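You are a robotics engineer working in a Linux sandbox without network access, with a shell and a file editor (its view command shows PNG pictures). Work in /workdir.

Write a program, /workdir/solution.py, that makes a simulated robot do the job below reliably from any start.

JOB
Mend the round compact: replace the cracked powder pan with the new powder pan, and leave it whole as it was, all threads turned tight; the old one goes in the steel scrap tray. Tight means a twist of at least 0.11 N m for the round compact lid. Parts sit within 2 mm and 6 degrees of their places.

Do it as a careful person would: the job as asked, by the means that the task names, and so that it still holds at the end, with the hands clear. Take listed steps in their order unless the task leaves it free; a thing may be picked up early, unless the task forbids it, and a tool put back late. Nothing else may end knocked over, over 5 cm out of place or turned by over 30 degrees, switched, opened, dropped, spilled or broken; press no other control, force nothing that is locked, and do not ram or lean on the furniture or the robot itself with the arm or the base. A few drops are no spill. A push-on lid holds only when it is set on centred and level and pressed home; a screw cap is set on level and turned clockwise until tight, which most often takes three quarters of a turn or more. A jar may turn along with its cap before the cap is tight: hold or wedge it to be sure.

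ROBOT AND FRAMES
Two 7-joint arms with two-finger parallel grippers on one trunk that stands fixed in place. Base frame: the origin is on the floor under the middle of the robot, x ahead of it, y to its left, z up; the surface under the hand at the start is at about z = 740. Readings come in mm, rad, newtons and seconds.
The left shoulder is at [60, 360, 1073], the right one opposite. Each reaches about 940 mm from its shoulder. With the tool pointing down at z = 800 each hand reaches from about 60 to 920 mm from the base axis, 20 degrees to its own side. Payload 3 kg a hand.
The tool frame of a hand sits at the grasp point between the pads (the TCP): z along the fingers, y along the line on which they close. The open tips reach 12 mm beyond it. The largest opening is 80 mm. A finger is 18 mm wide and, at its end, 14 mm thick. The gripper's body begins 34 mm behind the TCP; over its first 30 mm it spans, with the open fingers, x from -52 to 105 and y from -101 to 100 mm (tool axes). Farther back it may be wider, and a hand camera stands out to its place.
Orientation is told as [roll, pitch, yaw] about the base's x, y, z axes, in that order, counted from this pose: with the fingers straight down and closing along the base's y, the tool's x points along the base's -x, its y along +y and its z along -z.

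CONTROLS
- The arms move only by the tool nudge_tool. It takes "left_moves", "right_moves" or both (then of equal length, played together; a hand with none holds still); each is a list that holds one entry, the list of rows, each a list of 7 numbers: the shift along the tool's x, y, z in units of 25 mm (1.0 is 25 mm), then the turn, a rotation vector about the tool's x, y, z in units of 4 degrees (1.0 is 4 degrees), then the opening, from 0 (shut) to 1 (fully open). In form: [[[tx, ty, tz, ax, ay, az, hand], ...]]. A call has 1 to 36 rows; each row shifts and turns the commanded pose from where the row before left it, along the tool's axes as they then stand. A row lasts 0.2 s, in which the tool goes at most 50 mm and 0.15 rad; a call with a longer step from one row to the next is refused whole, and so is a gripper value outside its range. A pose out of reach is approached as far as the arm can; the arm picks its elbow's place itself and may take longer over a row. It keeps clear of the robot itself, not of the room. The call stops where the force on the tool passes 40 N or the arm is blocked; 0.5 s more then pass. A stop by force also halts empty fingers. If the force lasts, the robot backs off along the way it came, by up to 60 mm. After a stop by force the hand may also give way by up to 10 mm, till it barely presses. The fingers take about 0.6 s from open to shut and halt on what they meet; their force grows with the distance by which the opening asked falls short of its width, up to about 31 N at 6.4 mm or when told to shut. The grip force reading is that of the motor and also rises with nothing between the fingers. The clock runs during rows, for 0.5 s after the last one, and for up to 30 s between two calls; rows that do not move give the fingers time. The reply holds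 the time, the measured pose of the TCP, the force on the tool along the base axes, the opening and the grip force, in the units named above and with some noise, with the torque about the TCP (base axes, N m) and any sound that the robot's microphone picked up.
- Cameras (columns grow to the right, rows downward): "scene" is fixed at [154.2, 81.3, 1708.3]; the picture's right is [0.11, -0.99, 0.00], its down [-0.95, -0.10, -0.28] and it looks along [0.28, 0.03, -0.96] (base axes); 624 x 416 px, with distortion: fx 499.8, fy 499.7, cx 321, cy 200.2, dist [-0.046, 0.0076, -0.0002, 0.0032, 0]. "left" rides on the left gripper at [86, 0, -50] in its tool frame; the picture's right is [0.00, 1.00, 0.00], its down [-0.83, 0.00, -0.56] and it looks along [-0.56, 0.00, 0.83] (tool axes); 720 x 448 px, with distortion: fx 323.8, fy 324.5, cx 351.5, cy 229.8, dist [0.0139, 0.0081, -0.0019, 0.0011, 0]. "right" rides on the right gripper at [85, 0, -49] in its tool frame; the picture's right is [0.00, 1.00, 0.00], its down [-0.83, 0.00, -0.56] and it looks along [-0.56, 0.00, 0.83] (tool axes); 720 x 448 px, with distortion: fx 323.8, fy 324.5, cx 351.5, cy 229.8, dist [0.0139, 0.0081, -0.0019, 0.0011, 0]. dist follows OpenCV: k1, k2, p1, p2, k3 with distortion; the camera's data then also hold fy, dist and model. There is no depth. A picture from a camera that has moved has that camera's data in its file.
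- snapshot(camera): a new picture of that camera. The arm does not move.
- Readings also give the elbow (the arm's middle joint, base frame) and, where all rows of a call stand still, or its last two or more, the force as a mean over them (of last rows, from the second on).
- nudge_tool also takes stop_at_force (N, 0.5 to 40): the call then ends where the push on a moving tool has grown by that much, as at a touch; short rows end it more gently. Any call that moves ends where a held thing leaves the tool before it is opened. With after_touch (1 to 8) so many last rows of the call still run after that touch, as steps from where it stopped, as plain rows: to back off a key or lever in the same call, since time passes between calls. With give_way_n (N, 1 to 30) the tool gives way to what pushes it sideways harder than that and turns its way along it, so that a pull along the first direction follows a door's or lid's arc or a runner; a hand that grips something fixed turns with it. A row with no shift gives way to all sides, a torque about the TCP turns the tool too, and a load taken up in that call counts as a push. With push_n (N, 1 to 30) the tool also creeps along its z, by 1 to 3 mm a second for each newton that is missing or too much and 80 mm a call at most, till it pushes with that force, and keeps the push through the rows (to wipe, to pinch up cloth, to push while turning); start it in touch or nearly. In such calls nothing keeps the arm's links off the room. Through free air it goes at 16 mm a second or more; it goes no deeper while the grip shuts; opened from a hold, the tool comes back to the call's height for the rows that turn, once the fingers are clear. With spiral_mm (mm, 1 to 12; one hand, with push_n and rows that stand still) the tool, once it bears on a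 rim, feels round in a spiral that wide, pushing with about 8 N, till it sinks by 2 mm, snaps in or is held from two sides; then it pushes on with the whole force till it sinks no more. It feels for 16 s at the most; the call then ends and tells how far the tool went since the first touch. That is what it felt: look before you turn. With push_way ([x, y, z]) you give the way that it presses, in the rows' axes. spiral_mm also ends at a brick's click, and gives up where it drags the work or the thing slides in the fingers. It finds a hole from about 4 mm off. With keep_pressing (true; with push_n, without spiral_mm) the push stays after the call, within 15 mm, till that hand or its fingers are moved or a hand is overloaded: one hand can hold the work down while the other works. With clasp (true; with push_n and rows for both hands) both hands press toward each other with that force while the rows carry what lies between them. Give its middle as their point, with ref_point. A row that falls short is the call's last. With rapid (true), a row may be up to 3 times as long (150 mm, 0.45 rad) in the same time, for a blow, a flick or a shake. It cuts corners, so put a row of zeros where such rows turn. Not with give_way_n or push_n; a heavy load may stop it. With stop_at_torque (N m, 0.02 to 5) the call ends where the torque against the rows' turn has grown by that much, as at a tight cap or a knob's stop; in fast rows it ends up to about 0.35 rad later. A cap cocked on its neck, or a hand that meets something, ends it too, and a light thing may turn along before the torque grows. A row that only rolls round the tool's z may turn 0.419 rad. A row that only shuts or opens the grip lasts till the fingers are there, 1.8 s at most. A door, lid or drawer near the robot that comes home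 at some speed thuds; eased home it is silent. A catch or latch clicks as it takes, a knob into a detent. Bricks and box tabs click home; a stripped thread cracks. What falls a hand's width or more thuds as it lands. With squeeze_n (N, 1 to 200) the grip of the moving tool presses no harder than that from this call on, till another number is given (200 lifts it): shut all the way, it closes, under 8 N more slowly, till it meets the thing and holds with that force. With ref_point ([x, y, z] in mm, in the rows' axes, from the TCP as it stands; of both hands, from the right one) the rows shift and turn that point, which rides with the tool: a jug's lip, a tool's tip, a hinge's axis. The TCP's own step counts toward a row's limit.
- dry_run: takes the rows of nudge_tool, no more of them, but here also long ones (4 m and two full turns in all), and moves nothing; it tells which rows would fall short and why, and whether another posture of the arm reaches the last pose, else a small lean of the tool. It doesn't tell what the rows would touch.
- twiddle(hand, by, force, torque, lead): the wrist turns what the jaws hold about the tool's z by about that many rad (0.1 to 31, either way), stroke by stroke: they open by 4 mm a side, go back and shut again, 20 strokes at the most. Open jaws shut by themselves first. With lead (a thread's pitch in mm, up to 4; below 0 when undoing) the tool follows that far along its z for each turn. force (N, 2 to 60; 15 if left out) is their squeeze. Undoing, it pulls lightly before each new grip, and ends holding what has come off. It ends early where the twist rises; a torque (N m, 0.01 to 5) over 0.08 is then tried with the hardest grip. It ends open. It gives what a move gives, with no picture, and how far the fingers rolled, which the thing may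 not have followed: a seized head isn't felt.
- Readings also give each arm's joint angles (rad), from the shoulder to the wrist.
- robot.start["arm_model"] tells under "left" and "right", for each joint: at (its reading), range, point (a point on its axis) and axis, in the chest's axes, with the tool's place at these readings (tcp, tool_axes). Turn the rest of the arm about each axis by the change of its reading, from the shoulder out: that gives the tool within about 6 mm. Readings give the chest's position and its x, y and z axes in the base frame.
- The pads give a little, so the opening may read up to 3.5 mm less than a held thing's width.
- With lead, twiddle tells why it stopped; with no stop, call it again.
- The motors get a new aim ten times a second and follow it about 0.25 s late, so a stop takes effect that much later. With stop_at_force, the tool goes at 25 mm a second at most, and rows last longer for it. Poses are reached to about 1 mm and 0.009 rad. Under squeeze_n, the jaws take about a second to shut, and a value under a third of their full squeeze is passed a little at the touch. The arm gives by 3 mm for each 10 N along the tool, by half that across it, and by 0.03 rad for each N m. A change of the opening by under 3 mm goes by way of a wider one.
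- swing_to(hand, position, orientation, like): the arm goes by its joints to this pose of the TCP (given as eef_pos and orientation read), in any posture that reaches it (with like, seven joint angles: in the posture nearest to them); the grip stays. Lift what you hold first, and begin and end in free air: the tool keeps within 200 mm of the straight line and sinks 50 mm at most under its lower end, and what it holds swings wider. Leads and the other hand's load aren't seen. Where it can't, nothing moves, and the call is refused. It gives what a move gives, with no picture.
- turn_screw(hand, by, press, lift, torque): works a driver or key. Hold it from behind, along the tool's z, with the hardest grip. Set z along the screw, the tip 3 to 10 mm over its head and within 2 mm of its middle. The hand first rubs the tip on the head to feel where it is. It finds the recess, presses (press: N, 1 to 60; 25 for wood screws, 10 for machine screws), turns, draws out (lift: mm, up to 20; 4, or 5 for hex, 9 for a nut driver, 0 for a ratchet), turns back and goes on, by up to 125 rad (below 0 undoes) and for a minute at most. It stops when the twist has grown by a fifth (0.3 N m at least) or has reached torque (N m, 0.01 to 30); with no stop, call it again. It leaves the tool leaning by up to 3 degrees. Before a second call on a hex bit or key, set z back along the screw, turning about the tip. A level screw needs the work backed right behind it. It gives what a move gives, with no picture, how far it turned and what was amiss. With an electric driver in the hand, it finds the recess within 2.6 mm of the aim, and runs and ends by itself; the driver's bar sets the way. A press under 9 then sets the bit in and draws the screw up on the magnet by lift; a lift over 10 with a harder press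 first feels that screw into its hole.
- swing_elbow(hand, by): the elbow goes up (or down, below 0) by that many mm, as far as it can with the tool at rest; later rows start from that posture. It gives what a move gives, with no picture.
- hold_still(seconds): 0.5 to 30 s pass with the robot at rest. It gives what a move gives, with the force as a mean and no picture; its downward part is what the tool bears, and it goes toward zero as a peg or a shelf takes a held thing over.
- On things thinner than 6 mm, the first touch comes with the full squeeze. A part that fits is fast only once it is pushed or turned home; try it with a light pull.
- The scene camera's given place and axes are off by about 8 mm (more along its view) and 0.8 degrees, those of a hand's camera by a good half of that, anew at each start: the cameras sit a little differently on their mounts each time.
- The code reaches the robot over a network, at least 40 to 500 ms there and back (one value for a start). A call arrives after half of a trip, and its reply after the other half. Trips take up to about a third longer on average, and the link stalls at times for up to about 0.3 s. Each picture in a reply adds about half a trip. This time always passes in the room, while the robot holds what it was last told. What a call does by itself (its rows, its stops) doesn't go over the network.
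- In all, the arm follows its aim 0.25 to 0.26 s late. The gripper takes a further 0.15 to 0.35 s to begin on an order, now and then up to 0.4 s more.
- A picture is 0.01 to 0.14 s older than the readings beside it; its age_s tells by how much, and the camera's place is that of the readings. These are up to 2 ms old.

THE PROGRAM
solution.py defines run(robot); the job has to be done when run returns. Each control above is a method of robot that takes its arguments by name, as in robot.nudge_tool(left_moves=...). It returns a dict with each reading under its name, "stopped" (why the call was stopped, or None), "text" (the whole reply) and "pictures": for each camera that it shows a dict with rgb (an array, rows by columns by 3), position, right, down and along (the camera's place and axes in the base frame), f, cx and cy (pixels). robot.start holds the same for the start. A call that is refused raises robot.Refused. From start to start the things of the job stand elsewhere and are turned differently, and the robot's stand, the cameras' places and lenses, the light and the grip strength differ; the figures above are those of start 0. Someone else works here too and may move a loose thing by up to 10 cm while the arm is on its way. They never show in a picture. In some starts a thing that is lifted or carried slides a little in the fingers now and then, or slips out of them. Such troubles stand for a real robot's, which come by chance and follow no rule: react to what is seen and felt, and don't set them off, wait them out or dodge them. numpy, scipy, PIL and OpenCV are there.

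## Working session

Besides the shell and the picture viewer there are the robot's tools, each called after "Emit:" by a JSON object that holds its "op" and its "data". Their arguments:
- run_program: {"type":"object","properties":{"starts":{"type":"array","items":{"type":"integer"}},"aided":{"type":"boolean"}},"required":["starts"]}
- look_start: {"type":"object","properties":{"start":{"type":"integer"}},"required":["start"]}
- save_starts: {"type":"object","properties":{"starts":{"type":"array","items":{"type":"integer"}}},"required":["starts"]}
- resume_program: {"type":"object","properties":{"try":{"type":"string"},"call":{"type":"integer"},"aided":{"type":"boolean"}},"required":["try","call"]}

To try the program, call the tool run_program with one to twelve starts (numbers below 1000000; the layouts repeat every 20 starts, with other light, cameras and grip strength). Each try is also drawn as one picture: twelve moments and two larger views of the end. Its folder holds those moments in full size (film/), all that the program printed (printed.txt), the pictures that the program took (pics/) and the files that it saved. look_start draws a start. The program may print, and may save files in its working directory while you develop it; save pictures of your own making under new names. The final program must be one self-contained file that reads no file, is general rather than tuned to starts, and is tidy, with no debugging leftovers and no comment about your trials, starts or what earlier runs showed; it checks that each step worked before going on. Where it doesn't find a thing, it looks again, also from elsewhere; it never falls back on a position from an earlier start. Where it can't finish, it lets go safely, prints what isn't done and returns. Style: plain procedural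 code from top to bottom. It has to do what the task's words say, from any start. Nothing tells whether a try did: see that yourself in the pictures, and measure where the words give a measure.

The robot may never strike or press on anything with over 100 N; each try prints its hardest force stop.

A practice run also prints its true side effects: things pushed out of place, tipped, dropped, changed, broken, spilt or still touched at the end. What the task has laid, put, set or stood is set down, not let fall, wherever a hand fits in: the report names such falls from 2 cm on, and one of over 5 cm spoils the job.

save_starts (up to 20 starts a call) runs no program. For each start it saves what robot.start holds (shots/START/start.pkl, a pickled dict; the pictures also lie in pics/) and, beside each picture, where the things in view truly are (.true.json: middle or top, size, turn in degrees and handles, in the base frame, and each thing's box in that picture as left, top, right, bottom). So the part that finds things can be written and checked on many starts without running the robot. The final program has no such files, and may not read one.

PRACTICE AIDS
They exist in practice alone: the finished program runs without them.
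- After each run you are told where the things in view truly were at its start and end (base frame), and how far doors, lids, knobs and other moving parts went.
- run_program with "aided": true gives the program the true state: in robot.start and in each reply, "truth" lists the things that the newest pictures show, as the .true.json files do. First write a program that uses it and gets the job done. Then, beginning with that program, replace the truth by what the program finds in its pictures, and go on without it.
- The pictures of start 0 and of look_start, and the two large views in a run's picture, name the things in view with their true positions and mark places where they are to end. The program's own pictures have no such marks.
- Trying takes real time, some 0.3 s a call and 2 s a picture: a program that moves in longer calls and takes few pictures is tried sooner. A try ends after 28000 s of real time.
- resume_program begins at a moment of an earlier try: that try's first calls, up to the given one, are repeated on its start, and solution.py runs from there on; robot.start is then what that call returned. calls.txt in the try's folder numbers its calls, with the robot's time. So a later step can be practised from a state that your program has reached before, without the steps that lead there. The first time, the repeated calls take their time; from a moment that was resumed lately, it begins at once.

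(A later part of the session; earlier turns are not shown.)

```bash
cd /workdir; ls; ls dev; ls runs | tail -30; wc -l dev/main.py
```

```text
dev
pics
runs
shots
solution.py
start0
trace.txt
aided.py
collect.py
dropmont.py
e1.py
e2.py
e3.py
exp1.py
exp2.py
lib0.py
main.py
main_v1.py
main_v2.py
main_v3.py
main_v4.py
main_v5.py
mont.py
motion.py
mounts.pkl
moves.py
out.sh
recmont.py
stats.py
t10.py
t11.py
t12.py
t13.py
t2.py
t3.py
t4.py
t5.py
t6.py
t7.py
t8.py
t9.py
tr.sh
trace.py
v1.py
v2.py
v3.py
zoom.py
038_start145
038_start148
038_start149
038_start151
038_start153
038_start157
039_start140
039_start142
039_start148
039_start149
039_start153
039_start157
040_start140
040_start142
040_start144
040_start146
040_start149
040_start157
041_start140
041_start143
041_start144
041_start147
041_start148
041_start149
041_start150
041_start152
041_start154
041_start155
041_start157
041_start158
862 dev/main.py
```

```bash
cd /workdir; sed -n 1,460p dev/main.py
```

```text
"""Mend the round compact: swap its cracked powder pan for the new one.

One hand does the work and finds everything with its own camera. The lid is turned with the
fingertips pressed on its top, so that the same press holds the loose base on the board.
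Lengths are in mm, angles in degrees, forces in N. A part's place is the middle of its foot.
"""
from collections import namedtuple
from types import SimpleNamespace

import cv2
import numpy as np
from scipy.optimize import least_squares
from scipy.spatial.transform import Rotation

# seat: height of the foot in the whole compact; grip: TCP over the foot;
# rim: radius and height of the circle that is measured in pictures (the lid's gold ring);
# below: the part that it goes over; force: what it is pressed home with.
Part = namedtuple("Part", "colour radius height seat grip rim below force")
PARTS = {
    "base": Part("purple", 29.0, 17.0, 0.0, 15.0, (29.1, 11.5), None, None),
    "cracked pan": Part("peach", 20.0, 13.0, 12.0, 18.8, (19.4, 13.0), "base", None),
    "new pan": Part("peach", 20.0, 13.0, 12.0, 18.8, (19.4, 13.0), "base", 6),
    "bezel": Part("gold", 25.0, 13.0, 17.0, 14.5, (24.9, 13.2), "new pan", 14),
    "puff": Part("pink", 21.0, 11.5, 27.0, 17.0, (21.1, 9.3), "bezel", 3),
    "lid": Part("purple", 29.5, 32.3, 12.0, 24.0, (19.2, 32.3), "puff", 6),
}
# Hue, its tolerance and full saturation, with the board taken as neutral grey.
COLOURS = {"purple": (-6, 26, 0.42), "pink": (24, 18, 0.26), "peach": (55, 10, 0.5), "gold": (68, 11, 0.5)}
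TABLE, BOARD_THICKNESS, BOARD_HALF = 740.0, 12.0, (165.0, 230.0)
TRAY_HALF, TRAY_FLOOR, TRAY_RIM = (55.0, 55.0), 4.0, 13.0
THREAD_RISE, THREAD_TURN = 3.75, 540.0
TIGHT = (0.21, 0.15)  # N m: the twist aimed at and the least accepted, both over the 0.11 that is asked

TIP = 12.0  # fingertips beyond the TCP
LOW_GRIP = TIP + 3  # TCP over a part's foot when it is gripped as deep as can be
GIVE = 0.3  # mm that the arm yields for each N along the tool
REACH = 790.0  # from the shoulder, level, with the tool pointing down
HOVER = 85.0  # TCP over the board when the empty hand travels
BEYOND = 55.0  # with the TCP this far past a thing, the camera looks nearly straight down on it
DOWN = np.diag([-1.0, 1.0, -1.0])
UP = np.array([0.0, 0.0, 1.0])
WAYS = np.array([[np.cos(a), np.sin(a), 0.0] for a in np.radians(np.arange(0, 360, 5))])
CLEAR, FAINT = 0.35, 0.16  # least match of a part's outline: in plain view, and in glare or nearly edge-on
CELL = 2.5
PLAN = np.mgrid[150:860:CELL, -450:450:CELL, 0:1].transpose(1, 2, 3, 0)[:, :, 0]


class Mishap(Exception):
    """A check failed; the step is begun again."""


def check(holds, otherwise):
    if not holds:
        raise Mishap(otherwise)


def wrap(angle, period=360.0):
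    return (angle + period / 2) % period - period / 2


def apart(a, b):
    return np.linalg.norm(a[..., :2] - b[..., :2], axis=-1)


def at_height(point, z):
    return np.array([point[0], point[1], z])


def best(scored):
    return max(scored, key=lambda entry: entry[0])


# ---------------------------------------------------------------- moving

def attitude(yaw, lean=0.0):
    return Rotation.from_euler("yz", [lean, yaw], degrees=True).as_matrix() @ DOWN


def new_arm(robot, side):
    start, model = robot.start, robot.start["arm_model"][side]
    arm = SimpleNamespace(
        robot=robot, side=side, outward=1 if side == "left" else -1, opening=80.0, held=None, heard="",
        shoulder=np.add(start["chest position"], np.dot(model["point"][0], start["chest axes"])),
        sense=np.sign(model["axis"][6][2]), wrist_range=np.degrees(model["range"][6]),
        yaw=0.0, wrist=np.degrees(start[side + "_joint angles"][6]), mount=np.zeros(6), bias=np.zeros(3))
    arm.aside = np.array([380.0, 480.0 * arm.outward, 1070.0])
    read(arm, start)
    return arm


def read(arm, reply):
    side = arm.side
    angles = np.degrees(reply[side + "_orientation"])
    wrist = np.degrees(reply[side + "_joint angles"][6])
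    rough = arm.yaw + arm.sense * (wrist - arm.wrist)
    arm.yaw, arm.lean, arm.wrist = rough + wrap(angles[2] - rough), angles[1], wrist
    arm.rot = Rotation.from_euler("xyz", angles, degrees=True).as_matrix() @ DOWN
    arm.pos = np.array(reply[side + "_eef_pos"], float)
    arm.load = reply[side + "_wrist_force"][2]
    arm.stop = reply["stopped"] or ""
    arm.width = reply[side + "_gripper_width"]
    arm.heard += " ".join(line for line in reply["text"].splitlines() if line.startswith("heard"))


def holding(arm, name):
    return -4.0 < arm.width - 2 * PARTS[name].radius < 1.0


def nudge(arm, rows, **options):
    """Play rows of shifts and turns; True if they ran to their end."""
    rows = [[*map(float, row), arm.opening / 80] for row in rows]
    for first in range(0, len(rows), 36):
        read(arm, arm.robot.nudge_tool(**{arm.side + "_moves": [rows[first:first + 36]]}, **options))
        check(not arm.held or holding(arm, arm.held), f"the {arm.held} slipped in the fingers or out of them")
        if arm.stop:
            return False
    return True


def stay(arm, rows=1, **options):
    return nudge(arm, np.zeros((rows, 6)), **options)


def shift(arm, by, step=5.0, **options):
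    count = max(1, int(np.ceil(np.linalg.norm(by) / step)))
    return nudge(arm, [[*(arm.rot.T @ by / count / 25), 0, 0, 0]] * count, **options)


def roll(arm, by, step, **options):
    """Turn about the vertical, anticlockwise from above for a positive angle."""
    count = int(np.ceil(abs(by) / step))
    return nudge(arm, [[0, 0, 0, 0, 0, -by / count / 4]] * count, **options)


def fly(arm, to, yaw=None, lean=0.0):
    """Go through free air in a straight line, starting and ending gently."""
    way, turn, tip = np.subtract(to, arm.pos), 0.0 if yaw is None else yaw - arm.yaw, lean - arm.lean
    steps = max(np.linalg.norm(way) / (18 if arm.held else 30), np.hypot(turn, tip) / 7, 1.5)
    share = (1 - np.cos(np.linspace(0, np.pi, int(np.ceil(steps * np.pi / 2)) + 1))) / 2
    frames = [arm.rot] + [attitude(arm.yaw + turn * s, arm.lean + tip * s) for s in share[1:]]
    rows = [[*(a.T @ way * s / 25), *Rotation.from_matrix(a.T @ b).as_rotvec(degrees=True) / 4]
            for a, b, s in zip(frames, frames[1:], np.diff(share))]
    check(nudge(arm, rows), "the arm was stopped on its way")


def travel(arm, to, yaw=None, lean=0.0):
    """Rise first, cross over, sink last."""
    if to[2] > arm.pos[2] + 3:
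        fly(arm, at_height(arm.pos, to[2]), lean=arm.lean)
    if to[2] < arm.pos[2] - 30:
        fly(arm, at_height(to, arm.pos[2]), yaw, lean)
    fly(arm, to, yaw, lean)


def settle(arm, to):
    """Work off what the joints' friction leaves of a move."""
    for _ in range(8):
        if apart(to, arm.pos) < 0.6 and abs(to[2] - arm.pos[2]) < 0.7:
            return
        shift(arm, 0.8 * (to - arm.pos))
    check(np.linalg.norm(to - arm.pos) < 2.0, "the arm doesn't reach its aim")


def sink(arm, to):
    check(shift(arm, to - arm.pos, step=3.0, stop_at_force=4), "something is in the hand's way")
    settle(arm, to)


def touch(arm, lowest):
    check(not shift(arm, (lowest - arm.pos[2]) * UP, step=1.25, stop_at_force=2.5), "the hand met nothing below")


def press(arm, force):
    for _ in range(4):
        stay(arm, 5, push_n=force)
        if arm.load > 0.7 * force - 1:
            return
    raise Mishap("the hand finds nothing to press on")


def ease(arm):
    if arm.load > 1:
        shift(arm, (GIVE * arm.load + 1) * UP)


def let_go(arm, opening):
    """Open by stages, so that no pad drags the part along."""
    width, arm.held = arm.width, None
    ease(arm)
    for stage in (width - 2, width + 2, width + 6, opening):
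        arm.opening = float(np.clip(stage, 0, 80))
        stay(arm)


def swing(arm, to, angles=(0, 0, 0)):
    """Go through free air by the joints, into a posture like the one at the start."""
    read(arm, arm.robot.swing_to(hand=arm.side, position=to.tolist(), orientation=np.radians(angles).tolist(),
                                 like=arm.robot.start[arm.side + "_joint angles"]))
    arm.yaw = wrap(arm.yaw)
    check(not arm.stop, "the arm was stopped on its way")


def retire(arm):
    let_go(arm, 80)
    shift(arm, -70 * arm.rot[:, 2], step=10)
    swing(arm, arm.aside)


def wrist_span(arm):
    low, high = sorted(arm.yaw + arm.sense * (arm.wrist_range - arm.wrist))
    return low + 14, high - 14


# ---------------------------------------------------------------- seeing

def look(arm):
    """Take a picture and balance it on its commonest pale tint, which is the board's."""
    picture = arm.robot.snapshot(camera=arm.side)["pictures"][arm.side]
    rgb = cv2.GaussianBlur(picture["rgb"].astype(np.float32), (0, 0), 0.8) + 2
    some = rgb[::3, ::3].reshape(-1, 3)
    tints = np.log(some[:, [0, 2]] / some[:, 1:2])
    counts = cv2.GaussianBlur(np.histogram2d(*tints.T, bins=40, range=[[-0.25, 0.25]] * 2)[0], (0, 0), 1.5)
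    common = (np.array(np.unravel_index(counts.argmax(), counts.shape)) + 0.5) / 80 - 0.25
    red, green, blue = cv2.split(rgb / np.median(some[abs(tints - common).max(1) < 0.04], axis=0))
    light, chroma = (red + green + blue) / 3, (red - green) + 1j * (red + green - 2 * blue) / 3 ** 0.5
    view = SimpleNamespace(picture=picture, light=light, yellow=chroma.imag, tint=chroma / light)
    pose_camera(view, arm.mount, arm.bias)
    return view


def pose_camera(view, mount, bias):
    axes = np.transpose([view.picture[key] for key in ("right", "down", "along")])
    view.eye = view.picture["position"] - bias + axes @ mount[:3]
    view.axes = axes @ Rotation.from_rotvec(mount[3:], degrees=True).as_matrix()


def sample(view, image, points, unseen=0.0):
    """The image's values where these points of the room appear in it."""
    lens = view.picture
    x, y, depth = np.moveaxis((points - view.eye) @ view.axes, -1, 0)
    x, y = x / np.maximum(depth, 1), y / np.maximum(depth, 1)
    k1, k2, p1, p2, k3 = lens["dist"]
    s = np.minimum(x * x + y * y, 4)
    radial = 1 + s * (k1 + s * (k2 + s * k3))
    column = lens["cx"] + lens["f"] * (x * radial + 2 * p1 * x * y + p2 * (s + 2 * x * x))
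    row = lens["cy"] + lens["fy"] * (y * radial + p1 * (s + 2 * y * y) + 2 * p2 * x * y)
    return cv2.remap(image.astype(np.float32), column.astype(np.float32), row.astype(np.float32),
                     cv2.INTER_LINEAR, borderValue=unseen)


def colour(view, name, most=1.0):
    hue, tolerance, saturation = COLOURS[PARTS[name].colour]
    off = abs(np.angle(view.tint * np.exp(-1j * np.radians(hue)), deg=True))
    return np.clip(abs(view.tint) / saturation, 0, most) * np.clip(2 - 2 * off / tolerance, 0, 1)


def walls(view, name, places, ways, radius):
    """Where a part's own colour runs on down a wall that faces the camera."""
    return ((places - view.eye) @ ways.T + radius < 0) & (PARTS[name].colour != "peach")


def match(view, name, places):
    """Of many places, the one where the part's outline stands out best, and how well (0 to 1)."""
    part, ways, image = PARTS[name], WAYS[::3], colour(view, name)
    radius, height = (part.radius, part.height - 2) if name == "lid" else part.rim
    heights = np.where(walls(view, name, places, ways, radius), 0.0, height)
    outline = places[:, None] + radius * ways + heights[..., None] * UP
    face = places[:, None] + radius * (0.85 if name == "bezel" else 0.45) * ways + height * UP
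    inner, outer = outline - 2.5 * ways, outline + 2.5 * ways
    inside, outside, filled = (sample(view, image, points).mean(1) for points in (inner, outer, face))
    scores = (inside - outside) * np.sqrt(filled)
    if part.colour == "peach":  # a pan's steel back, grey and paler than the shade all round it, is a faint match
        paler = np.log(sample(view, view.light, inner, 1.0) / sample(view, view.light, outer, 1.0))
        grey = sample(view, abs(view.tint) < 0.15, face).mean(1) > 0.9
        scores = np.maximum(scores, 0.3 * np.tanh(np.percentile(paler, 25, axis=1) / 0.3) * grey)
    return scores.max(), places[scores.argmax()]


def rim_rays(view, name, place, reach):
    """Lines of sight, in the camera's axes, to where the part's rim crosses spokes from its supposed middle."""
    radius, height = PARTS[name].rim
    circle, steps = place + height * UP + radius * WAYS, np.arange(-reach - 1.25, reach + 1.3, 0.25)
    image = view.yellow if name == "lid" else colour(view, name, most=1.4)
    profile = sample(view, image, circle[:, None] + WAYS[:, None] * steps[:, None], np.nan)
    inner, middle, outer = profile[:, :-10], profile[:, 5:-5], profile[:, 10:]
    edge = np.nan_to_num(5 * np.minimum(middle - inner, middle - outer) if name == "lid" else inner - outer)
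    near_peak = abs(np.arange(edge.shape[1]) - edge.argmax(1)[:, None]) < 7
    weights = np.clip(edge - 0.5 * edge.max(1, keepdims=True), 0, None) * near_peak
    offsets = weights @ steps[5:-5] / (weights.sum(1) + 1e-9)
    seen = (edge.max(1) > 0.3) & ((name == "lid") | ~walls(view, name, place, WAYS, radius))
    return ((circle + WAYS * offsets[:, None])[seen] - view.eye) @ view.axes


def misses(view, name, rays, place):
    radius, height = PARTS[name].rim
    ways = rays @ view.axes.T
    return apart(view.eye + ways * (place[2] + height - view.eye[2]) / ways[:, 2:], place) - radius


def fit(view, name, guess, free=2):
    """The place that puts the rim on its edges, moving the first `free` coordinates; else None."""
    place = np.array(guess, float)
    for reach in (6, 3, 1.5):
        rays = rim_rays(view, name, place, reach)
        if len(rays) < 14:
            return None
        place[:free] = least_squares(lambda p: misses(view, name, rays, np.r_[p, place[free:]]),
                                     place[:free], loss="cauchy", f_scale=0.4).x
    return place if np.sum(abs(misses(view, name, rays, place)) < 0.6) >= max(14, len(rays) / 2) else None


def is_cracked(view, place):
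    """Whether dark lines cross the powder of the pan at this place."""
    rings = place + PARTS["new pan"].height * UP + np.arange(4, 16)[:, None, None] * WAYS
    light = sample(view, view.light, rings)
    return np.mean(light < 0.85 * np.median(light, axis=1, keepdims=True)) > 0.08


def ribbon(view, place):
    """The direction of the pale ribbon across the puff at this place; None if none shows."""
    rings = place + PARTS["puff"].height * UP + np.arange(8, 16)[:, None, None] * WAYS
    pink = sample(view, colour(view, "puff"), rings).mean(0)
    wave = -pink @ (WAYS[:, 0] + 1j * WAYS[:, 1]) ** 2
    return np.angle(wave, deg=True) / 2 if abs(wave) > 4 else None


def inset(points, box):
    """How far points lie inside a rectangle, given as middle, yaw and half sizes."""
    middle, yaw, half = box
    along = (points[..., :2] - middle[:2]) @ attitude(yaw)[:2, :2]
    return (half - abs(along)).min(-1)


def best_box(evidence, half, inner, outer, yaws):
    """The rectangle in a plan with most evidence in one band of insets and least in another."""
    size = int((np.hypot(*half) - outer[0]) / CELL)
    cells = np.mgrid[-size:size + 1, -size:size + 1].transpose(1, 2, 0) * CELL
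    found = []
    for yaw in yaws:
        depth = inset(cells, (np.zeros(2), yaw, half))
        pro, contra = [(depth > low) & (depth < high) for low, high in (inner, outer)]
        scores = cv2.filter2D(evidence, -1, pro / pro.sum() - contra / contra.sum(), borderType=cv2.BORDER_CONSTANT)
        found.append((scores.max(), (PLAN.reshape(-1, 3)[scores.argmax()], yaw, half)))
    return best(found)


def spot_tray(view, bench):
    light = np.log(sample(view, view.light, PLAN + (bench.top + TRAY_RIM) * UP, np.nan))
    lines = np.clip(np.nan_to_num(np.hypot(*np.gradient(light))) / 0.1, 0, 1) * (inset(PLAN, bench.board) > -15)
    return best_box(lines.astype(np.float32), TRAY_HALF, (-2, 11), (-17, -7), range(0, 90, 4))


# ---------------------------------------------------------------- finding

def in_base(bench, name):
    return apart(bench.at[name], bench.at["base"]) < 10


def note(bench, name, place):
    """Record a part's place. If it is at the height of its seat, the base and all in it are there too."""
    if abs(place[2] - bench.top - PARTS[name].seat) < 4:
        for other in [other for other in bench.at if in_base(bench, other)]:
            bench.at[other] = at_height(place, bench.at[other][2])
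    bench.at[name] = place


def search(view, bench, name, within, least=FAINT):
    """Roughly where a part shows, within this distance of its last place; None if it doesn't."""
    last, found = bench.at[name], [(least, None)]
    near = PLAN[(apart(PLAN, last) < within) & (inset(PLAN, bench.board) > -20)]
    others = [(there - view.eye, 25 if PARTS[other].colour == PARTS[name].colour else 8)
              for other, there in bench.at.items()
              if apart(there, last) > 35 and abs(COLOURS[PARTS[other].colour][0] - COLOURS[PARTS[name].colour][0]) < 20]
    for z in range(0, 31, 6):
        places = near + (bench.top + z) * UP
        for sight, gap in others:  # leave out what is in line with another part of a like colour
            places = places[np.linalg.norm(np.cross(places - view.eye, sight), axis=1) > gap * np.linalg.norm(sight)]
        if len(places):
            found.append(match(view, name, places))
    return best(found)[1]


def measure(view, bench, name, guess):
    """The exact place of a part that lies level and top up on the board, in the tray or in its seat; else None."""
    place = None if guess is None else fit(view, name, guess, free=3)
    if place is None:
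        return None
    seat = bench.top + PARTS[name].seat
    levels = (bench.top + (TRAY_FLOOR if inset(place, bench.tray) > 0 else 0),
              np.clip(place[2], seat, seat + (THREAD_RISE if name == "lid" else 0)))
    level = min(levels, key=lambda z: abs(z - place[2]))
    place = fit(view, name, at_height(place, level)) if abs(level - place[2]) < 5.5 else None
    return None if place is None or (name == "puff" and ribbon(view, place) is None) else place


def clear_yaw(arm, bench, name, place, level=True):
    """The smallest turn of the hand that leaves room for the fingers and keeps the arm within reach.

    For a part askew it is the turn with the most room, which lies across the slope off what the part leans on.
    """
    def cost(yaw):
        frame = attitude(yaw)
        spread = np.outer([-1, 1], PARTS[name].radius + np.array([15, 25, 35])).ravel()
        fingers = place + spread[:, None] * frame[:, 1]
        gaps = [apart(fingers, there).min() - PARTS[other].radius for other, there in bench.at.items()
                if other != name and (apart(there, place) > 10 or not level)]
        gaps.append(abs(inset(fingers, bench.tray)).min() + 5)
        stretch = apart(place - BEYOND * frame[:, 0], arm.shoulder) - REACH
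        return max(0, (18 if level else 50) - min(gaps)) + max(0, stretch) + abs(yaw) / 100
    return min(-arm.outward * np.arange(-30, 151, 15), key=cost)


def carrying_height(arm, bench):
    if not arm.held:
        return bench.top + HOVER
    tallest = max(there[2] + PARTS[name].height for name, there in bench.at.items() if name != arm.held)
    return tallest + 8 + arm.offset[2]


def find(arm, bench, name):
    """Look at a part from right above it, searching the board if it is gone. True if it lies level."""
    least, across = CLEAR, -90 * arm.outward
    lookouts = [(bench.at[name], 0, 200, CLEAR), (bench.board[0], 0, 300, CLEAR), (bench.board[0], across, 300, CLEAR),
                (bench.board[0], across, 250, FAINT), (bench.board[0], 0, 250, FAINT)]
    for _ in range(8):
        last = bench.at[name]
        yaw = clear_yaw(arm, bench, name, last)
        travel(arm, at_height(last - BEYOND * attitude(yaw)[:, 0], carrying_height(arm, bench)), yaw)
        view = bench.view = look(arm)
        place = measure(view, bench, name, search(view, bench, name, 12))
        if place is not None:
            seen = name if "pan" not in name else "cracked pan" if is_cracked(view, place) else "new pan"
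            if seen == name:
                note(bench, name, place)
                return True
            elsewhere = bench.at[seen] if apart(bench.at[seen], place) > 35 else bench.board[0]
            bench.at[name], bench.at[seen] = at_height(elsewhere, bench.top), place
            continue
        guess = search(view, bench, name, 140, least)
        if guess is not None and apart(guess, last) < 12:
            bench.at[name] = guess
            return False
        while guess is None and lookouts:
            over, yaw, height, least = lookouts.pop(0)
            travel(arm, at_height(over, bench.top + height), yaw, 20)
            guess = search(look(arm), bench, name, 600, least)
        if guess is None:
            break
        bench.at[name] = guess
    raise Mishap(f"the {name} wasn't found")


def look_round(arm, bench):
    """From high up, see where the parts that lie about have got to."""
    travel(arm, at_height(bench.board[0], bench.top + 300), 0, 20)
    view = look(arm)
    for name in PARTS:
        if not in_base(bench, name) and search(view, bench, name, 15, CLEAR) is None:
            guess = search(view, bench, name, 140, CLEAR)
            if guess is not None:
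```

```bash
cd /workdir; sed -n 460,900p dev/main.py
```

```text
            if guess is not None:
                bench.at[name] = at_height(guess, bench.top)


def find_tray(arm, bench):
    for over, height in ((bench.tray[0], 130), (bench.tray[0], 200), (bench.board[0], 300), (None, 130)):
        over = bench.tray[0] if over is None else over
        travel(arm, at_height(over, bench.top + height), 0, 10)
        score, tray = spot_tray(look(arm), bench)
        if score > 0.3:
            bench.tray = tray
            if apart(tray[0], over) < 30:
                return at_height(tray[0], bench.top + TRAY_FLOOR)
    raise Mishap("the scrap tray wasn't found")


def survey(arms, ahead, height):
    """Find the board, the compact, the new pan and the tray from high up, with both cameras."""
    views, top = [], TABLE + BOARD_THICKNESS
    for arm in arms:
        travel(arm, [ahead, 190 * arm.outward, height], 0, 24)
        views.append(look(arm))
    grey = sum(sample(view, np.where(abs(view.tint) < 0.15, 1, -1), PLAN + top * UP) for view in views)
    board_score, board = best_box(grey.clip(-1, 1), BOARD_HALF, (0, 40), (-25, 0), range(-90, 90, 3))
    check(board_score > 1.0, "the board wasn't seen")
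    bench = SimpleNamespace(top=top, board=board, taken=[], snapped=False, ribbon=None, wary=False)
    places = PLAN[inset(PLAN, board) > 0] + top * UP
    tray_score, bench.tray = best(spot_tray(view, bench) for view in views)
    lid_score, lid = best(match(view, "lid", places + PARTS["lid"].seat * UP) for view in views)
    pan_score, pan = best(match(view, "new pan", places) for view in views)
    check(min(tray_score, lid_score, pan_score) > 0.3, "the compact, the new pan and the tray weren't all seen")
    bench.at = {name: at_height(lid, top + part.seat) for name, part in PARTS.items()}
    bench.at["new pan"] = pan
    return bench


def calibrate(arm, bench):
    """Solve for how the camera sits on the hand, from views of the lid's ring; then feel the lid's height."""
    views, rays, tools = [], [], []
    for yaw, lean, ahead, aside, height in ((0, 0, 0, 0, 150), (0, 22, 0, 0, 100), (0, 0, 40, 35, 75),
                                            (90, 0, 0, -35, 75), (170, 0, 30, 0, 80), (90, -12, 30, 0, 85)):
        yaw *= -arm.outward
        travel(arm, at_height(bench.at["lid"] + attitude(yaw) @ [-ahead, aside, 0], bench.top + height), yaw, lean)
        view = look(arm)
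        guess = search(view, bench, "lid", 40)
        place = None if guess is None else fit(view, "lid", guess, free=3)
        if place is None:
            continue
        if not views:
            note(bench, "lid", at_height(place, bench.at["lid"][2]))
        views.append(view)
        rays.append(rim_rays(view, "lid", place, 2))
        tools.append((np.c_[arm.rot, np.eye(3)[:, :2]], view.picture["position"] - arm.pos))
    check(len(views) >= 5, "the compact wasn't where it had been")
    # The camera's given place and the tool's reading differ by a small constant in the base frame.
    terms, offsets = (np.concatenate(column) for column in zip(*tools))
    bias = np.append(np.linalg.lstsq(terms, offsets, rcond=None)[0][3:], 0)

    def errors(unknown):
        for view in views:
            pose_camera(view, unknown[:6], bias)
        return [misses(view, "lid", ray, unknown[6:]) for view, ray in zip(views, rays)]

    solved = least_squares(lambda unknown: np.concatenate(errors(unknown)), np.r_[np.zeros(6), bench.at["lid"]],
                           loss="soft_l1", f_scale=0.2).x
    check(max(np.median(abs(error)) for error in errors(solved)) < 0.6, "the views of the compact don't agree")
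    mount, lid = solved[:6], solved[6:]
    felt = feel_top(arm, "lid", lid, arm.yaw)
    check(abs(felt - lid[2]) < 4, "the lid wasn't felt where it was seen")
    arm.mount, arm.bias, bench.top = mount, bias + (lid[2] - felt) * UP, felt - PARTS["lid"].seat
    bench.at = {name: at_height(there, bench.top) if name == "new pan" else
                at_height(lid, bench.top + PARTS[name].seat) for name, there in bench.at.items()}


# ---------------------------------------------------------------- handling

def feel_top(arm, name, place, yaw, doubt=6):
    """Stand the fingertips on a part's top; gives the height of its foot."""
    over = PARTS[name].height + TIP
    arm.opening = 34 if name == "bezel" else 26
    travel(arm, at_height(place, max(arm.pos[2], place[2] + over + 12)), yaw)
    sink(arm, at_height(place, min(arm.pos[2], place[2] + over + doubt)))
    touch(arm, place[2] + over - doubt)
    return arm.pos[2] - over


def probe(arm, bench, name):
    """Feel for a part that may lie askew, and rise again."""
    felt = feel_top(arm, name, bench.at[name], clear_yaw(arm, bench, name, bench.at[name], False), doubt=40)
    fly(arm, at_height(arm.pos, bench.top + HOVER))
    return felt


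def lies_level(arm, bench, name):
    """Find a part and tell whether it lies level. After a mishap, a touch has to confirm the picture."""
    before = dict(bench.at)
    level = find(arm, bench, name)
    if level and bench.wary and probe(arm, bench, name) > bench.at[name][2] + 1.5:
        level, bench.at = False, {**before, name: bench.at[name]}
    return level


def pick(arm, bench, name, level):
    """Grip a part that has just been found, and lift it. One askew is gripped low, unless it lies on another."""
    part, place = PARTS[name], bench.at[name]
    yaw = clear_yaw(arm, bench, name, place, level)
    if not level:
        on_top = any(apart(there, place) < PARTS[other].radius for other, there in bench.at.items() if other != name)
        lowest = bench.top + LOW_GRIP - part.grip
        place = at_height(place, max(probe(arm, bench, name) - 6, lowest) if on_top else lowest)
    arm.opening = min(2 * part.radius + (16 if level else 26), 80)
    travel(arm, at_height(place, arm.pos[2]), yaw)
    settle(arm, at_height(place, arm.pos[2]))
    if level:
        sink(arm, place + part.grip * UP)
    else:
        shift(arm, place + part.grip * UP - arm.pos, step=1.25, stop_at_force=2.5)
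    before, arm.opening = arm.pos, 0.0
    if name == "bezel" and level and in_base(bench, name):
        # Barely shut, the tips slide down to the base's neck and hold the base while the bezel is pulled.
        stay(arm, squeeze_n=3)
        stay(arm, 10, push_n=14)
        stay(arm, 2, squeeze_n=200)
        shift(arm, (GIVE * arm.load + 3) * UP, step=2.5)
        place, bench.snapped = place + 2 * UP, False
    else:
        stay(arm, squeeze_n=200)
    check(holding(arm, name), f"the fingers closed to {arm.width:.0f} mm, which isn't the {name}")
    arm.held = name
    arm.offset = arm.rot.T @ ((place if level else at_height(place, bench.top)) - arm.pos) * [1, 0, 1]
    fly(arm, at_height(before, carrying_height(arm, bench)))


def carry(arm, bench, place, yaw):
    """Bring the held part over a place; gives the TCP's position for setting it there."""
    goal = place - attitude(yaw) @ arm.offset
    travel(arm, at_height(goal, carrying_height(arm, bench)), yaw)
    return goal


def release(arm, bench, height, spare=16):
    """Open, see that the part stayed between the pads, and rise."""
    name = arm.held
    bench.at[name] = place = at_height(arm.pos + arm.rot @ arm.offset, height)
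    for _ in range(3):
        let_go(arm, 2 * PARTS[name].radius + spare)
        _, seen = match(look(arm), name, place + np.outer(np.arange(-10, 11), arm.rot[:, 1]))
        if apart(seen, place) < spare / 2 - 1:
            break
        arm.opening = 0.0
        stay(arm)
    else:
        let_go(arm, 80)
    fly(arm, at_height(arm.pos, bench.top + HOVER))


def set_down(arm, bench, place, spare=16):
    """Lower the held part until it rests, and let go. Where it rests too soon, nothing is parked again."""
    goal = carry(arm, bench, place, clear_yaw(arm, bench, arm.held, place))
    if shift(arm, goal + 9 * UP - arm.pos, step=3.0, stop_at_force=4):
        touch(arm, place[2] + TIP - 3)
    if arm.pos[2] > goal[2] + 6:
        bench.taken.append(place)
    release(arm, bench, place[2], spare)


def park(arm, bench):
    """Set the held part down on a roomy place of the board near the base."""
    others = [there for name, there in bench.at.items() if name != arm.held]
    room = [apart(PLAN, there) - 30 for there in others + bench.taken]
    room += [-inset(PLAN, bench.tray), inset(PLAN, bench.board) + 10, REACH - apart(PLAN, arm.shoulder)]
    worth = np.minimum(np.min(room, axis=0), 72) - 0.12 * apart(PLAN, bench.at["base"])
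    set_down(arm, bench, at_height(PLAN.reshape(-1, 3)[worth.argmax()], bench.top))


def recover(arm, bench):
    """Set down what is still held, open and rise."""
    for _ in range(3):
        name = arm.held
        try:
            if name and holding(arm, name):
                park(arm, bench)
            elif name:
                bench.at[name], arm.held = at_height(arm.pos, bench.top), None
            elif arm.opening == 0:
                let_go(arm, max(arm.width + 16, 26))
            return fly(arm, at_height(arm.pos, max(arm.pos[2], bench.top + HOVER)), lean=arm.lean)
        except (Mishap, arm.robot.Refused) as trouble:
            print(f"Mishap: {trouble}.")


def turn_over(arm, bench):
    """Pass the held part to the other hand, which faces it with fingers crossed and parks it the other way up."""
    name, other, meeting = arm.held, arm.partner, np.array([500.0, 0.0, bench.top + 190])
    fly(arm, at_height(arm.pos, meeting[2]))
    try:
        swing(arm, meeting, (-90 * arm.outward, 90 - 45 * arm.outward, 0))
        grip = arm.pos + arm.rot @ (arm.offset - [0, 0, PARTS[name].height - LOW_GRIP])
        swing(other, grip + 110 * arm.rot[:, 2], (-90 * other.outward, 90 - 45 * other.outward, 0))
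        sink(other, grip)
        other.opening = 0.0
        stay(other)
        if holding(other, name):
            other.held, other.offset = name, np.array([0, 0, LOW_GRIP])
    finally:
        holder, empty = (other, arm) if other.held else (arm, other)
        retire(empty)
        swing(holder, meeting)
        recover(holder, bench)
        retire(other)


# ---------------------------------------------------------------- the steps of the job

def stand_on_lid(arm, bench, end):
    """Put the fingertips on the lid with the wrist at one end of its span; gives the turn that is free."""
    fly(arm, at_height(bench.at["lid"], arm.pos[2]))
    span = wrist_span(arm)
    feel_top(arm, "lid", bench.at["lid"], span[end])
    return span[1] - span[0]


def lid_rise(arm, bench):
    """With the fingertips on the lid: how far it stands over its closed height."""
    return arm.pos[2] - TIP - PARTS["lid"].height - bench.top - PARTS["lid"].seat


def unscrew(arm, bench):
    """Turn the lid free. One that has only just caught its thread has to be turned in a little first."""
    if bench.at["lid"][2] > bench.top + PARTS["lid"].seat + THREAD_RISE / 2:
        stand_on_lid(arm, bench, 1)
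        roll(arm, -120, 9, push_n=16)
        ease(arm)
        check(sits_right(arm, bench, "lid"), "the lid isn't level on the base")
    turned = 0.0
    for _ in range(5):
        free, begun = stand_on_lid(arm, bench, 0), arm.yaw
        if lid_rise(arm, bench) < 0.6:
            press(arm, 28)
            roll(arm, 36, 6, push_n=28)
        roll(arm, begun + free - arm.yaw, 14, push_n=16)
        turned += arm.yaw - begun
        rise = lid_rise(arm, bench)
        ease(arm)
        check(sits_right(arm, bench, "lid"), "the lid isn't level on the base")
        if turned > THREAD_TURN + 40 and rise > THREAD_RISE - 0.8:
            return
    raise Mishap("the lid doesn't come up")


def take_off(arm, bench, name):
    """See to it that a part lies level on the board, well clear of the base."""
    for parked in range(5):
        level = lies_level(arm, bench, name)
        if name == "puff" and level and bench.ribbon is None:
            bench.ribbon = ribbon(bench.view, bench.at[name])
        if level and apart(bench.at[name], bench.at["base"]) > 72:
            return
        if name == "lid" and level and in_base(bench, name):
            unscrew(arm, bench)
        pick(arm, bench, name, level)
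        if parked and not level:  # set down flat, it still doesn't show its top: it is upside down
            turn_over(arm, bench)
        else:
            park(arm, bench)
    raise Mishap(f"the {name} doesn't come to lie on the board")


def scrap(arm, bench, name):
    for _ in range(4):
        middle = find_tray(arm, bench)
        if not lies_level(arm, bench, name):
            take_off(arm, bench, name)
        if inset(bench.at[name], bench.tray) > 22:
            return
        pick(arm, bench, name, True)
        set_down(arm, bench, middle, spare=10)
    raise Mishap(f"the {name} doesn't come to lie in the tray")


def turn_back(bench):
    """The turn that lays the ribbon of the puff, which has just been found, as it lay at first."""
    return wrap(bench.ribbon - ribbon(bench.view, bench.at["puff"]), 180)


def sits_right(arm, bench, name):
    """Whether a part is in its seat: the pan by sight, the bezel by its snap, the puff by ribbon and touch."""
    if not (find(arm, bench, name) and in_base(bench, name)):
        return False
    place = bench.at[name]
    if name == "new pan":
        base = fit(bench.view, "base", at_height(place, bench.top))
        return base is not None and apart(place, base) < 1.5
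    if name == "puff":
        felt = feel_top(arm, name, place, arm.yaw)
        return felt - place[2] < 0.8 and abs(turn_back(bench)) < 4
    return name != "bezel" or bench.snapped


def seat(arm, bench, name):
    """Set a part over the one below it and press it home. The lid then hangs on its thread and isn't lifted again."""
    part, below = PARTS[name], PARTS[name].below
    check(find(arm, bench, name), f"the {name} doesn't lie level")
    pick(arm, bench, name, True)
    yaw = clear_yaw(arm, bench, below, bench.at[below])
    if name == "puff":
        yaw = wrap(arm.yaw + turn_back(bench) + 45 * arm.outward, 180) - 45 * arm.outward
    check(find(arm, bench, below) and in_base(bench, below), f"the {below} isn't in its place")
    height = bench.top + part.seat + (THREAD_RISE if name == "lid" else 0)
    goal = carry(arm, bench, at_height(bench.at[below], height), yaw)
    settle(arm, at_height(goal, arm.pos[2]))
    sink(arm, at_height(goal, bench.at[below][2] + PARTS[below].height + 3 + arm.offset[2]))
    arm.heard = ""
    touch(arm, goal[2] - 6)
    press(arm, part.force)
    proud = arm.pos[2] - goal[2]
    if name == "bezel":
        bench.snapped = "snap" in arm.heard
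    if proud > 1.5 and name != "lid" and "snap" not in arm.heard:
        ease(arm)
        if name == "bezel":  # it looks much the same upside down
            turn_over(arm, bench)
        raise Mishap(f"the {name} stands {proud:.1f} mm too high")
    release(arm, bench, height)


def put_in(arm, bench, name):
    """Put a part in its seat; first the one below it, if that has been knocked out of place."""
    below = PARTS[name].below
    take_off(arm, bench, name)
    if below != "base" and not sits_right(arm, bench, below):
        put_in(arm, bench, below)
    seat(arm, bench, name)
    check(sits_right(arm, bench, name), f"the {name} doesn't sit right")


def close(arm, bench, name):
    put_in(arm, bench, name)
    for _ in range(5):
        free = stand_on_lid(arm, bench, 1)
        press(arm, 16)
        if not roll(arm, 90 - free, 9, push_n=16, stop_at_torque=0.07):
            for twist in TIGHT:
                press(arm, 30)
                rise = lid_rise(arm, bench)
                check(rise < 1.0, f"the lid jams {rise:.1f} mm too high")
                roll(arm, -45, 1.5, push_n=30, stop_at_torque=twist)
                if "torque" in arm.stop:
                    ease(arm)
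                    return
        ease(arm)
        check(sits_right(arm, bench, name), "the lid isn't level on the base")
    raise Mishap("the lid doesn't get tight")


def prepare(arms):
    """Look the place over, choose the nearer arm and calibrate its camera."""
    for ahead, height in ((480, 1070), (400, 1120), (560, 1120), (480, 1020)):
        try:
            bench = survey(arms, ahead, height)
            things = np.array([bench.at["base"], bench.at["new pan"], bench.tray[0]])
            arm, idle = sorted(arms, key=lambda one: apart(things, one.shoulder).max())
            fly(idle, idle.aside, 0)
            arm.partner = idle
            calibrate(arm, bench)
            return arm, bench
        except Mishap as trouble:
            print(f"Mishap: {trouble}.")
    raise Mishap("the things of the job weren't found")


def attempt(arm, bench, step, name):
    for left in range(7, -1, -1):
        try:
            if bench.wary:
                look_round(arm, bench)
            return step(arm, bench, name)
        except (Mishap, arm.robot.Refused) as trouble:
            print(f"Mishap: {trouble}.")
            bench.wary = True
            recover(arm, bench)
            check(left and not arm.held, trouble)


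def run(robot):
    steps = [("take off the lid", take_off, "lid"),
             ("take out the puff", take_off, "puff"),
             ("take off the bezel", take_off, "bezel"),
             ("put the cracked pan in the tray", scrap, "cracked pan"),
             ("put in the new pan", put_in, "new pan"),
             ("snap on the bezel", put_in, "bezel"),
             ("put in the puff", put_in, "puff"),
             ("screw the lid tight", close, "lid"),
             ("see that the cracked pan is still in the tray", scrap, "cracked pan")]
    try:
        arm, bench = prepare([new_arm(robot, side) for side in ("left", "right")])
        while steps:
            attempt(arm, bench, *steps[0][1:])
            steps.pop(0)
        travel(arm, at_height(arm.pos, bench.top + 150))
        print("The compact is mended and the cracked pan is in the scrap tray.")
    except (Mishap, robot.Refused) as trouble:
        print(f"Stopped: {trouble}. Not done: {', '.join(step[0] for step in steps) or 'lifting the hand clear'}.")
```

```bash
cd /workdir; cat dev/trace.py; cat dev/tr.sh; cat dev/t13.py; cat dev/exp1.py
```

```text
# ======== development trace
import pickle, sys as _sys, random as _random
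DROP = 0.0
DROP_MAX = 1
_log = open("trace.txt", "w"); _rec = []; _T = {}
_print = print
def print(*a):
    _print(*a, file=_log, flush=True)
    if str(a[0]).startswith(("Mishap", "Stopped", "The compact", "DROP")): _print(*a)
class _Robot:
    def __init__(self, robot):
        self.r = robot; self.start = robot.start; self.Refused = robot.Refused; self.n = 0; self.dropped = None; self.drops = []
        self.rng = _random.Random(str(robot.start["left_eef_pos"]) + str(DROP))
    def who(self):
        f = _sys._getframe(2); names = []
        while f and f.f_code.co_name not in ("attempt", "run"): names.append(f.f_code.co_name); f = f.f_back
        return ">".join(n for n in names[::-1] if n != "nudge")
    def nudge_tool(self, **k):
        side = "left" if "left_moves" in k else "right"; arm = _arms[side]; who = self.who()
        rows = k[side + "_moves"][0]
        if arm.held and who.endswith("travel>fly") and len(rows) > 3 and self.rng.random() < DROP and self.drops.count(arm.held) < DROP_MAX:
            self.drops.append(arm.held)
            cut = self.rng.randrange(0, len(rows) - 2)
            rows = rows[:cut] + [r[:6] + [min(1, (arm.width + 12) / 80)] for r in rows[cut:cut + 3]]
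            self.r.nudge_tool(**{side + "_moves": [rows]}); self.n += 1; self.dropped = arm.held
            k = {side + "_moves": [[[0] * 7]]}
        self.n += 1; rep = self.r.nudge_tool(**k); self.last = rep
        if arm.held and not self.dropped and rep[side + "_gripper_width"] < 30: self.dropped = arm.held
        extra = [l[:110] for l in rep["text"].split("\n") if not l.startswith(("left_", "right_", "chest", "time_s", "right joints", "left joints"))]
        _print("  ", self.n, who, rep["time_s"], rep[side + "_eef_pos"], round(np.degrees(rep[side + "_orientation"][2])), "F", rep[side + "_wrist_force"], "T", rep[side + "_ft_torque"][2], "w", rep[side + "_gripper_width"], rep[side + "_finger_force"], *extra, file=_log, flush=True)
        return rep
    def swing_to(self, **k):
        side = k["hand"]; self.n += 1; rep = self.r.swing_to(**k)
        _print("  ", self.n, self.who(), side, rep["time_s"], rep[side + "_eef_pos"], np.degrees(rep[side + "_orientation"]).round(), np.degrees(rep[side + "_joint angles"]).round(), "w", rep[side + "_gripper_width"], rep["stopped"], file=_log, flush=True)
        return rep
    def snapshot(self, camera):
        self.n += 1; rep = self.r.snapshot(camera=camera); arm = _arms[camera]
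        now = {x["name"]: x for x in rep.get("truth") or [] if "centre" in x and ("pan" in x["name"] or "round" in x["name"] or x["name"] in ("gold bezel", "powder puff", "steel scrap tray"))}
        for k, x in now.items():
            if k not in _T or np.linalg.norm(np.subtract(x["centre"], _T[k]["centre"])) > 1.8 or x["tilt"] != _T[k]["tilt"]:
                _print("      truth", k, x["centre"], "tilt", x["tilt"], file=_log)
            if self.dropped and _named(k, self.dropped):
                print("DROP", self.dropped, x["centre"], "tilt", x["tilt"], "call", self.n); self.dropped = None
            if arm.held and _named(k, arm.held):
                _print("      in hand", arm.held, (arm.rot.T @ (x["centre"] - arm.pos - PARTS[arm.held].height / 2 * UP) - arm.offset).round(), "tilt", x["tilt"], file=_log)
        _T.update(now); p = dict(rep["pictures"][camera]); p["rgb"] = cv2.imencode(".png", p["rgb"])[1]
        _rec.append(dict(n=self.n, tag=self.who(), side=camera, pic=p, truth=dict(_T), mount=arm.mount, bias=arm.bias, pos=arm.pos, rot=arm.rot, held=arm.held))
        _print("  ", self.n, self.who(), "picture", len(_rec) - 1, file=_log, flush=True)
        return rep
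def _named(k, name): return k.endswith(name.split()[-1]) and name.split()[0] in k
_arms = {}; _new_arm = new_arm; _note = note; _run = run
def new_arm(robot, side): _arms[side] = _new_arm(robot, side); return _arms[side]
def note(bench, name, place):
    t = [x for k, x in _T.items() if _named(k, name)]
    _print("      note", name, place.round(1), "err", (place - [*t[0]["centre"][:2], t[0]["foot_top_z"][0]]).round(1) if t else "", file=_log); _note(bench, name, place)
def run(robot):
    try: _run(_Robot(robot))
    finally: pickle.dump(_rec, open("rec.pkl", "wb"))
#!/bin/bash
# tr.sh run from to : condensed trace
awk -v a=$2 -v b=$3 '{ if ($1 ~ /^[0-9]+$/) n=$1; if (n>=a && n<=b) print }' runs/*$1/trace.txt | grep -v "^   [0-9]* .*\(settle\|let_go\)" | sed -e 's/stopped in row \([0-9]*\) ([a-z]* hand): the \(force\|torque\).*/STOP\1/' -e 's/take_off>//; s/put_in>//; s/look_down>//; s/lift_out>//' | cut -c1-170
import sys,glob,pickle,numpy as np
for f in sorted(sum((glob.glob(g) for g in sys.argv[1:]),[])):
    try: R=pickle.load(open(f,'rb'))
    except Exception: continue
    if not R or 'tag' not in R[0]: continue
    out=[]; seen=False
    for a,r in zip(R,R[1:]):
        T=r['truth']; l,b=T.get('round compact lid'),T.get('round compact base')
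        if not l or not b or 'powder puff' not in T or 'powder puff' not in a['truth']: continue
        if np.linalg.norm(np.subtract(l['centre'],b['centre'])[:2])>3 or l['centre'][2]>786: continue
        for k in ('powder puff','gold bezel','new powder pan'):
            if k in T and k in a['truth'] and T[k] is not a['truth'][k] and T[k]!=a['truth'][k] and abs(T[k]['centre'][2]-758)>5:
                out.append((k.split()[-1],np.subtract(T[k]['centre'],l['centre'])[:2].astype(int).tolist(),T[k]['tilt']))
    if out: print(f[5:17],*out[-5:])

def run(robot):
    robot = _Robot(robot)
    try:
        arm = new_arm(robot, "left")
        arm.mount, arm.bias = np.array([0.654, 0.462, 8.295, -0.179, -0.144, -0.008]), np.array([0.427, -0.661, 0.039])
        bench = SimpleNamespace(top=752.1, board=(np.array([460., 0, 0]), 0, (165, 200)), taken=[], snapped=True, ribbon=0, tray=(np.array([502., 124, 0]), -17, TRAY_HALF))
        bench.at = {n: np.array([362.5, 1.5, 752.1 + p.seat]) for n, p in PARTS.items()}
        bench.at["cracked pan"] = np.array([501., 124, 756])
        def show(tag):
            find(arm, bench, "lid")
            b, l = _T["round compact base"], _T["round compact lid"]
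            _print(tag, b["centre"], l["centre"], "rel", wrap(l["yaw"] - b["yaw"]))
        def out():
            free = stand_on_lid(arm, bench, 0)
            roll(arm, 290, 14, push_n=16); _print("rise", lid_rise(arm, bench)); ease(arm)
            show("out 290")
        def lift():
            pick(arm, bench, "lid", True); park(arm, bench)
            show("parked")
            return in_base(bench, "lid")
        show("start")
        out()
        if not lift(): return
        free = stand_on_lid(arm, bench, 1); press(arm, 16)
        roll(arm, -120, 9, push_n=16, stop_at_torque=0.07); _print("rise", lid_rise(arm, bench)); ease(arm)
        show("in 120")
        out()
        if not lift(): return
        free = stand_on_lid(arm, bench, 1); press(arm, 16)
        roll(arm, -280, 9, push_n=16, stop_at_torque=0.07); _print("rise", lid_rise(arm, bench)); ease(arm)
        show("in 280")
        out(); out()
        if not lift(): return
    finally: pickle.dump(_rec, open("rec.pkl", "wb"))
```

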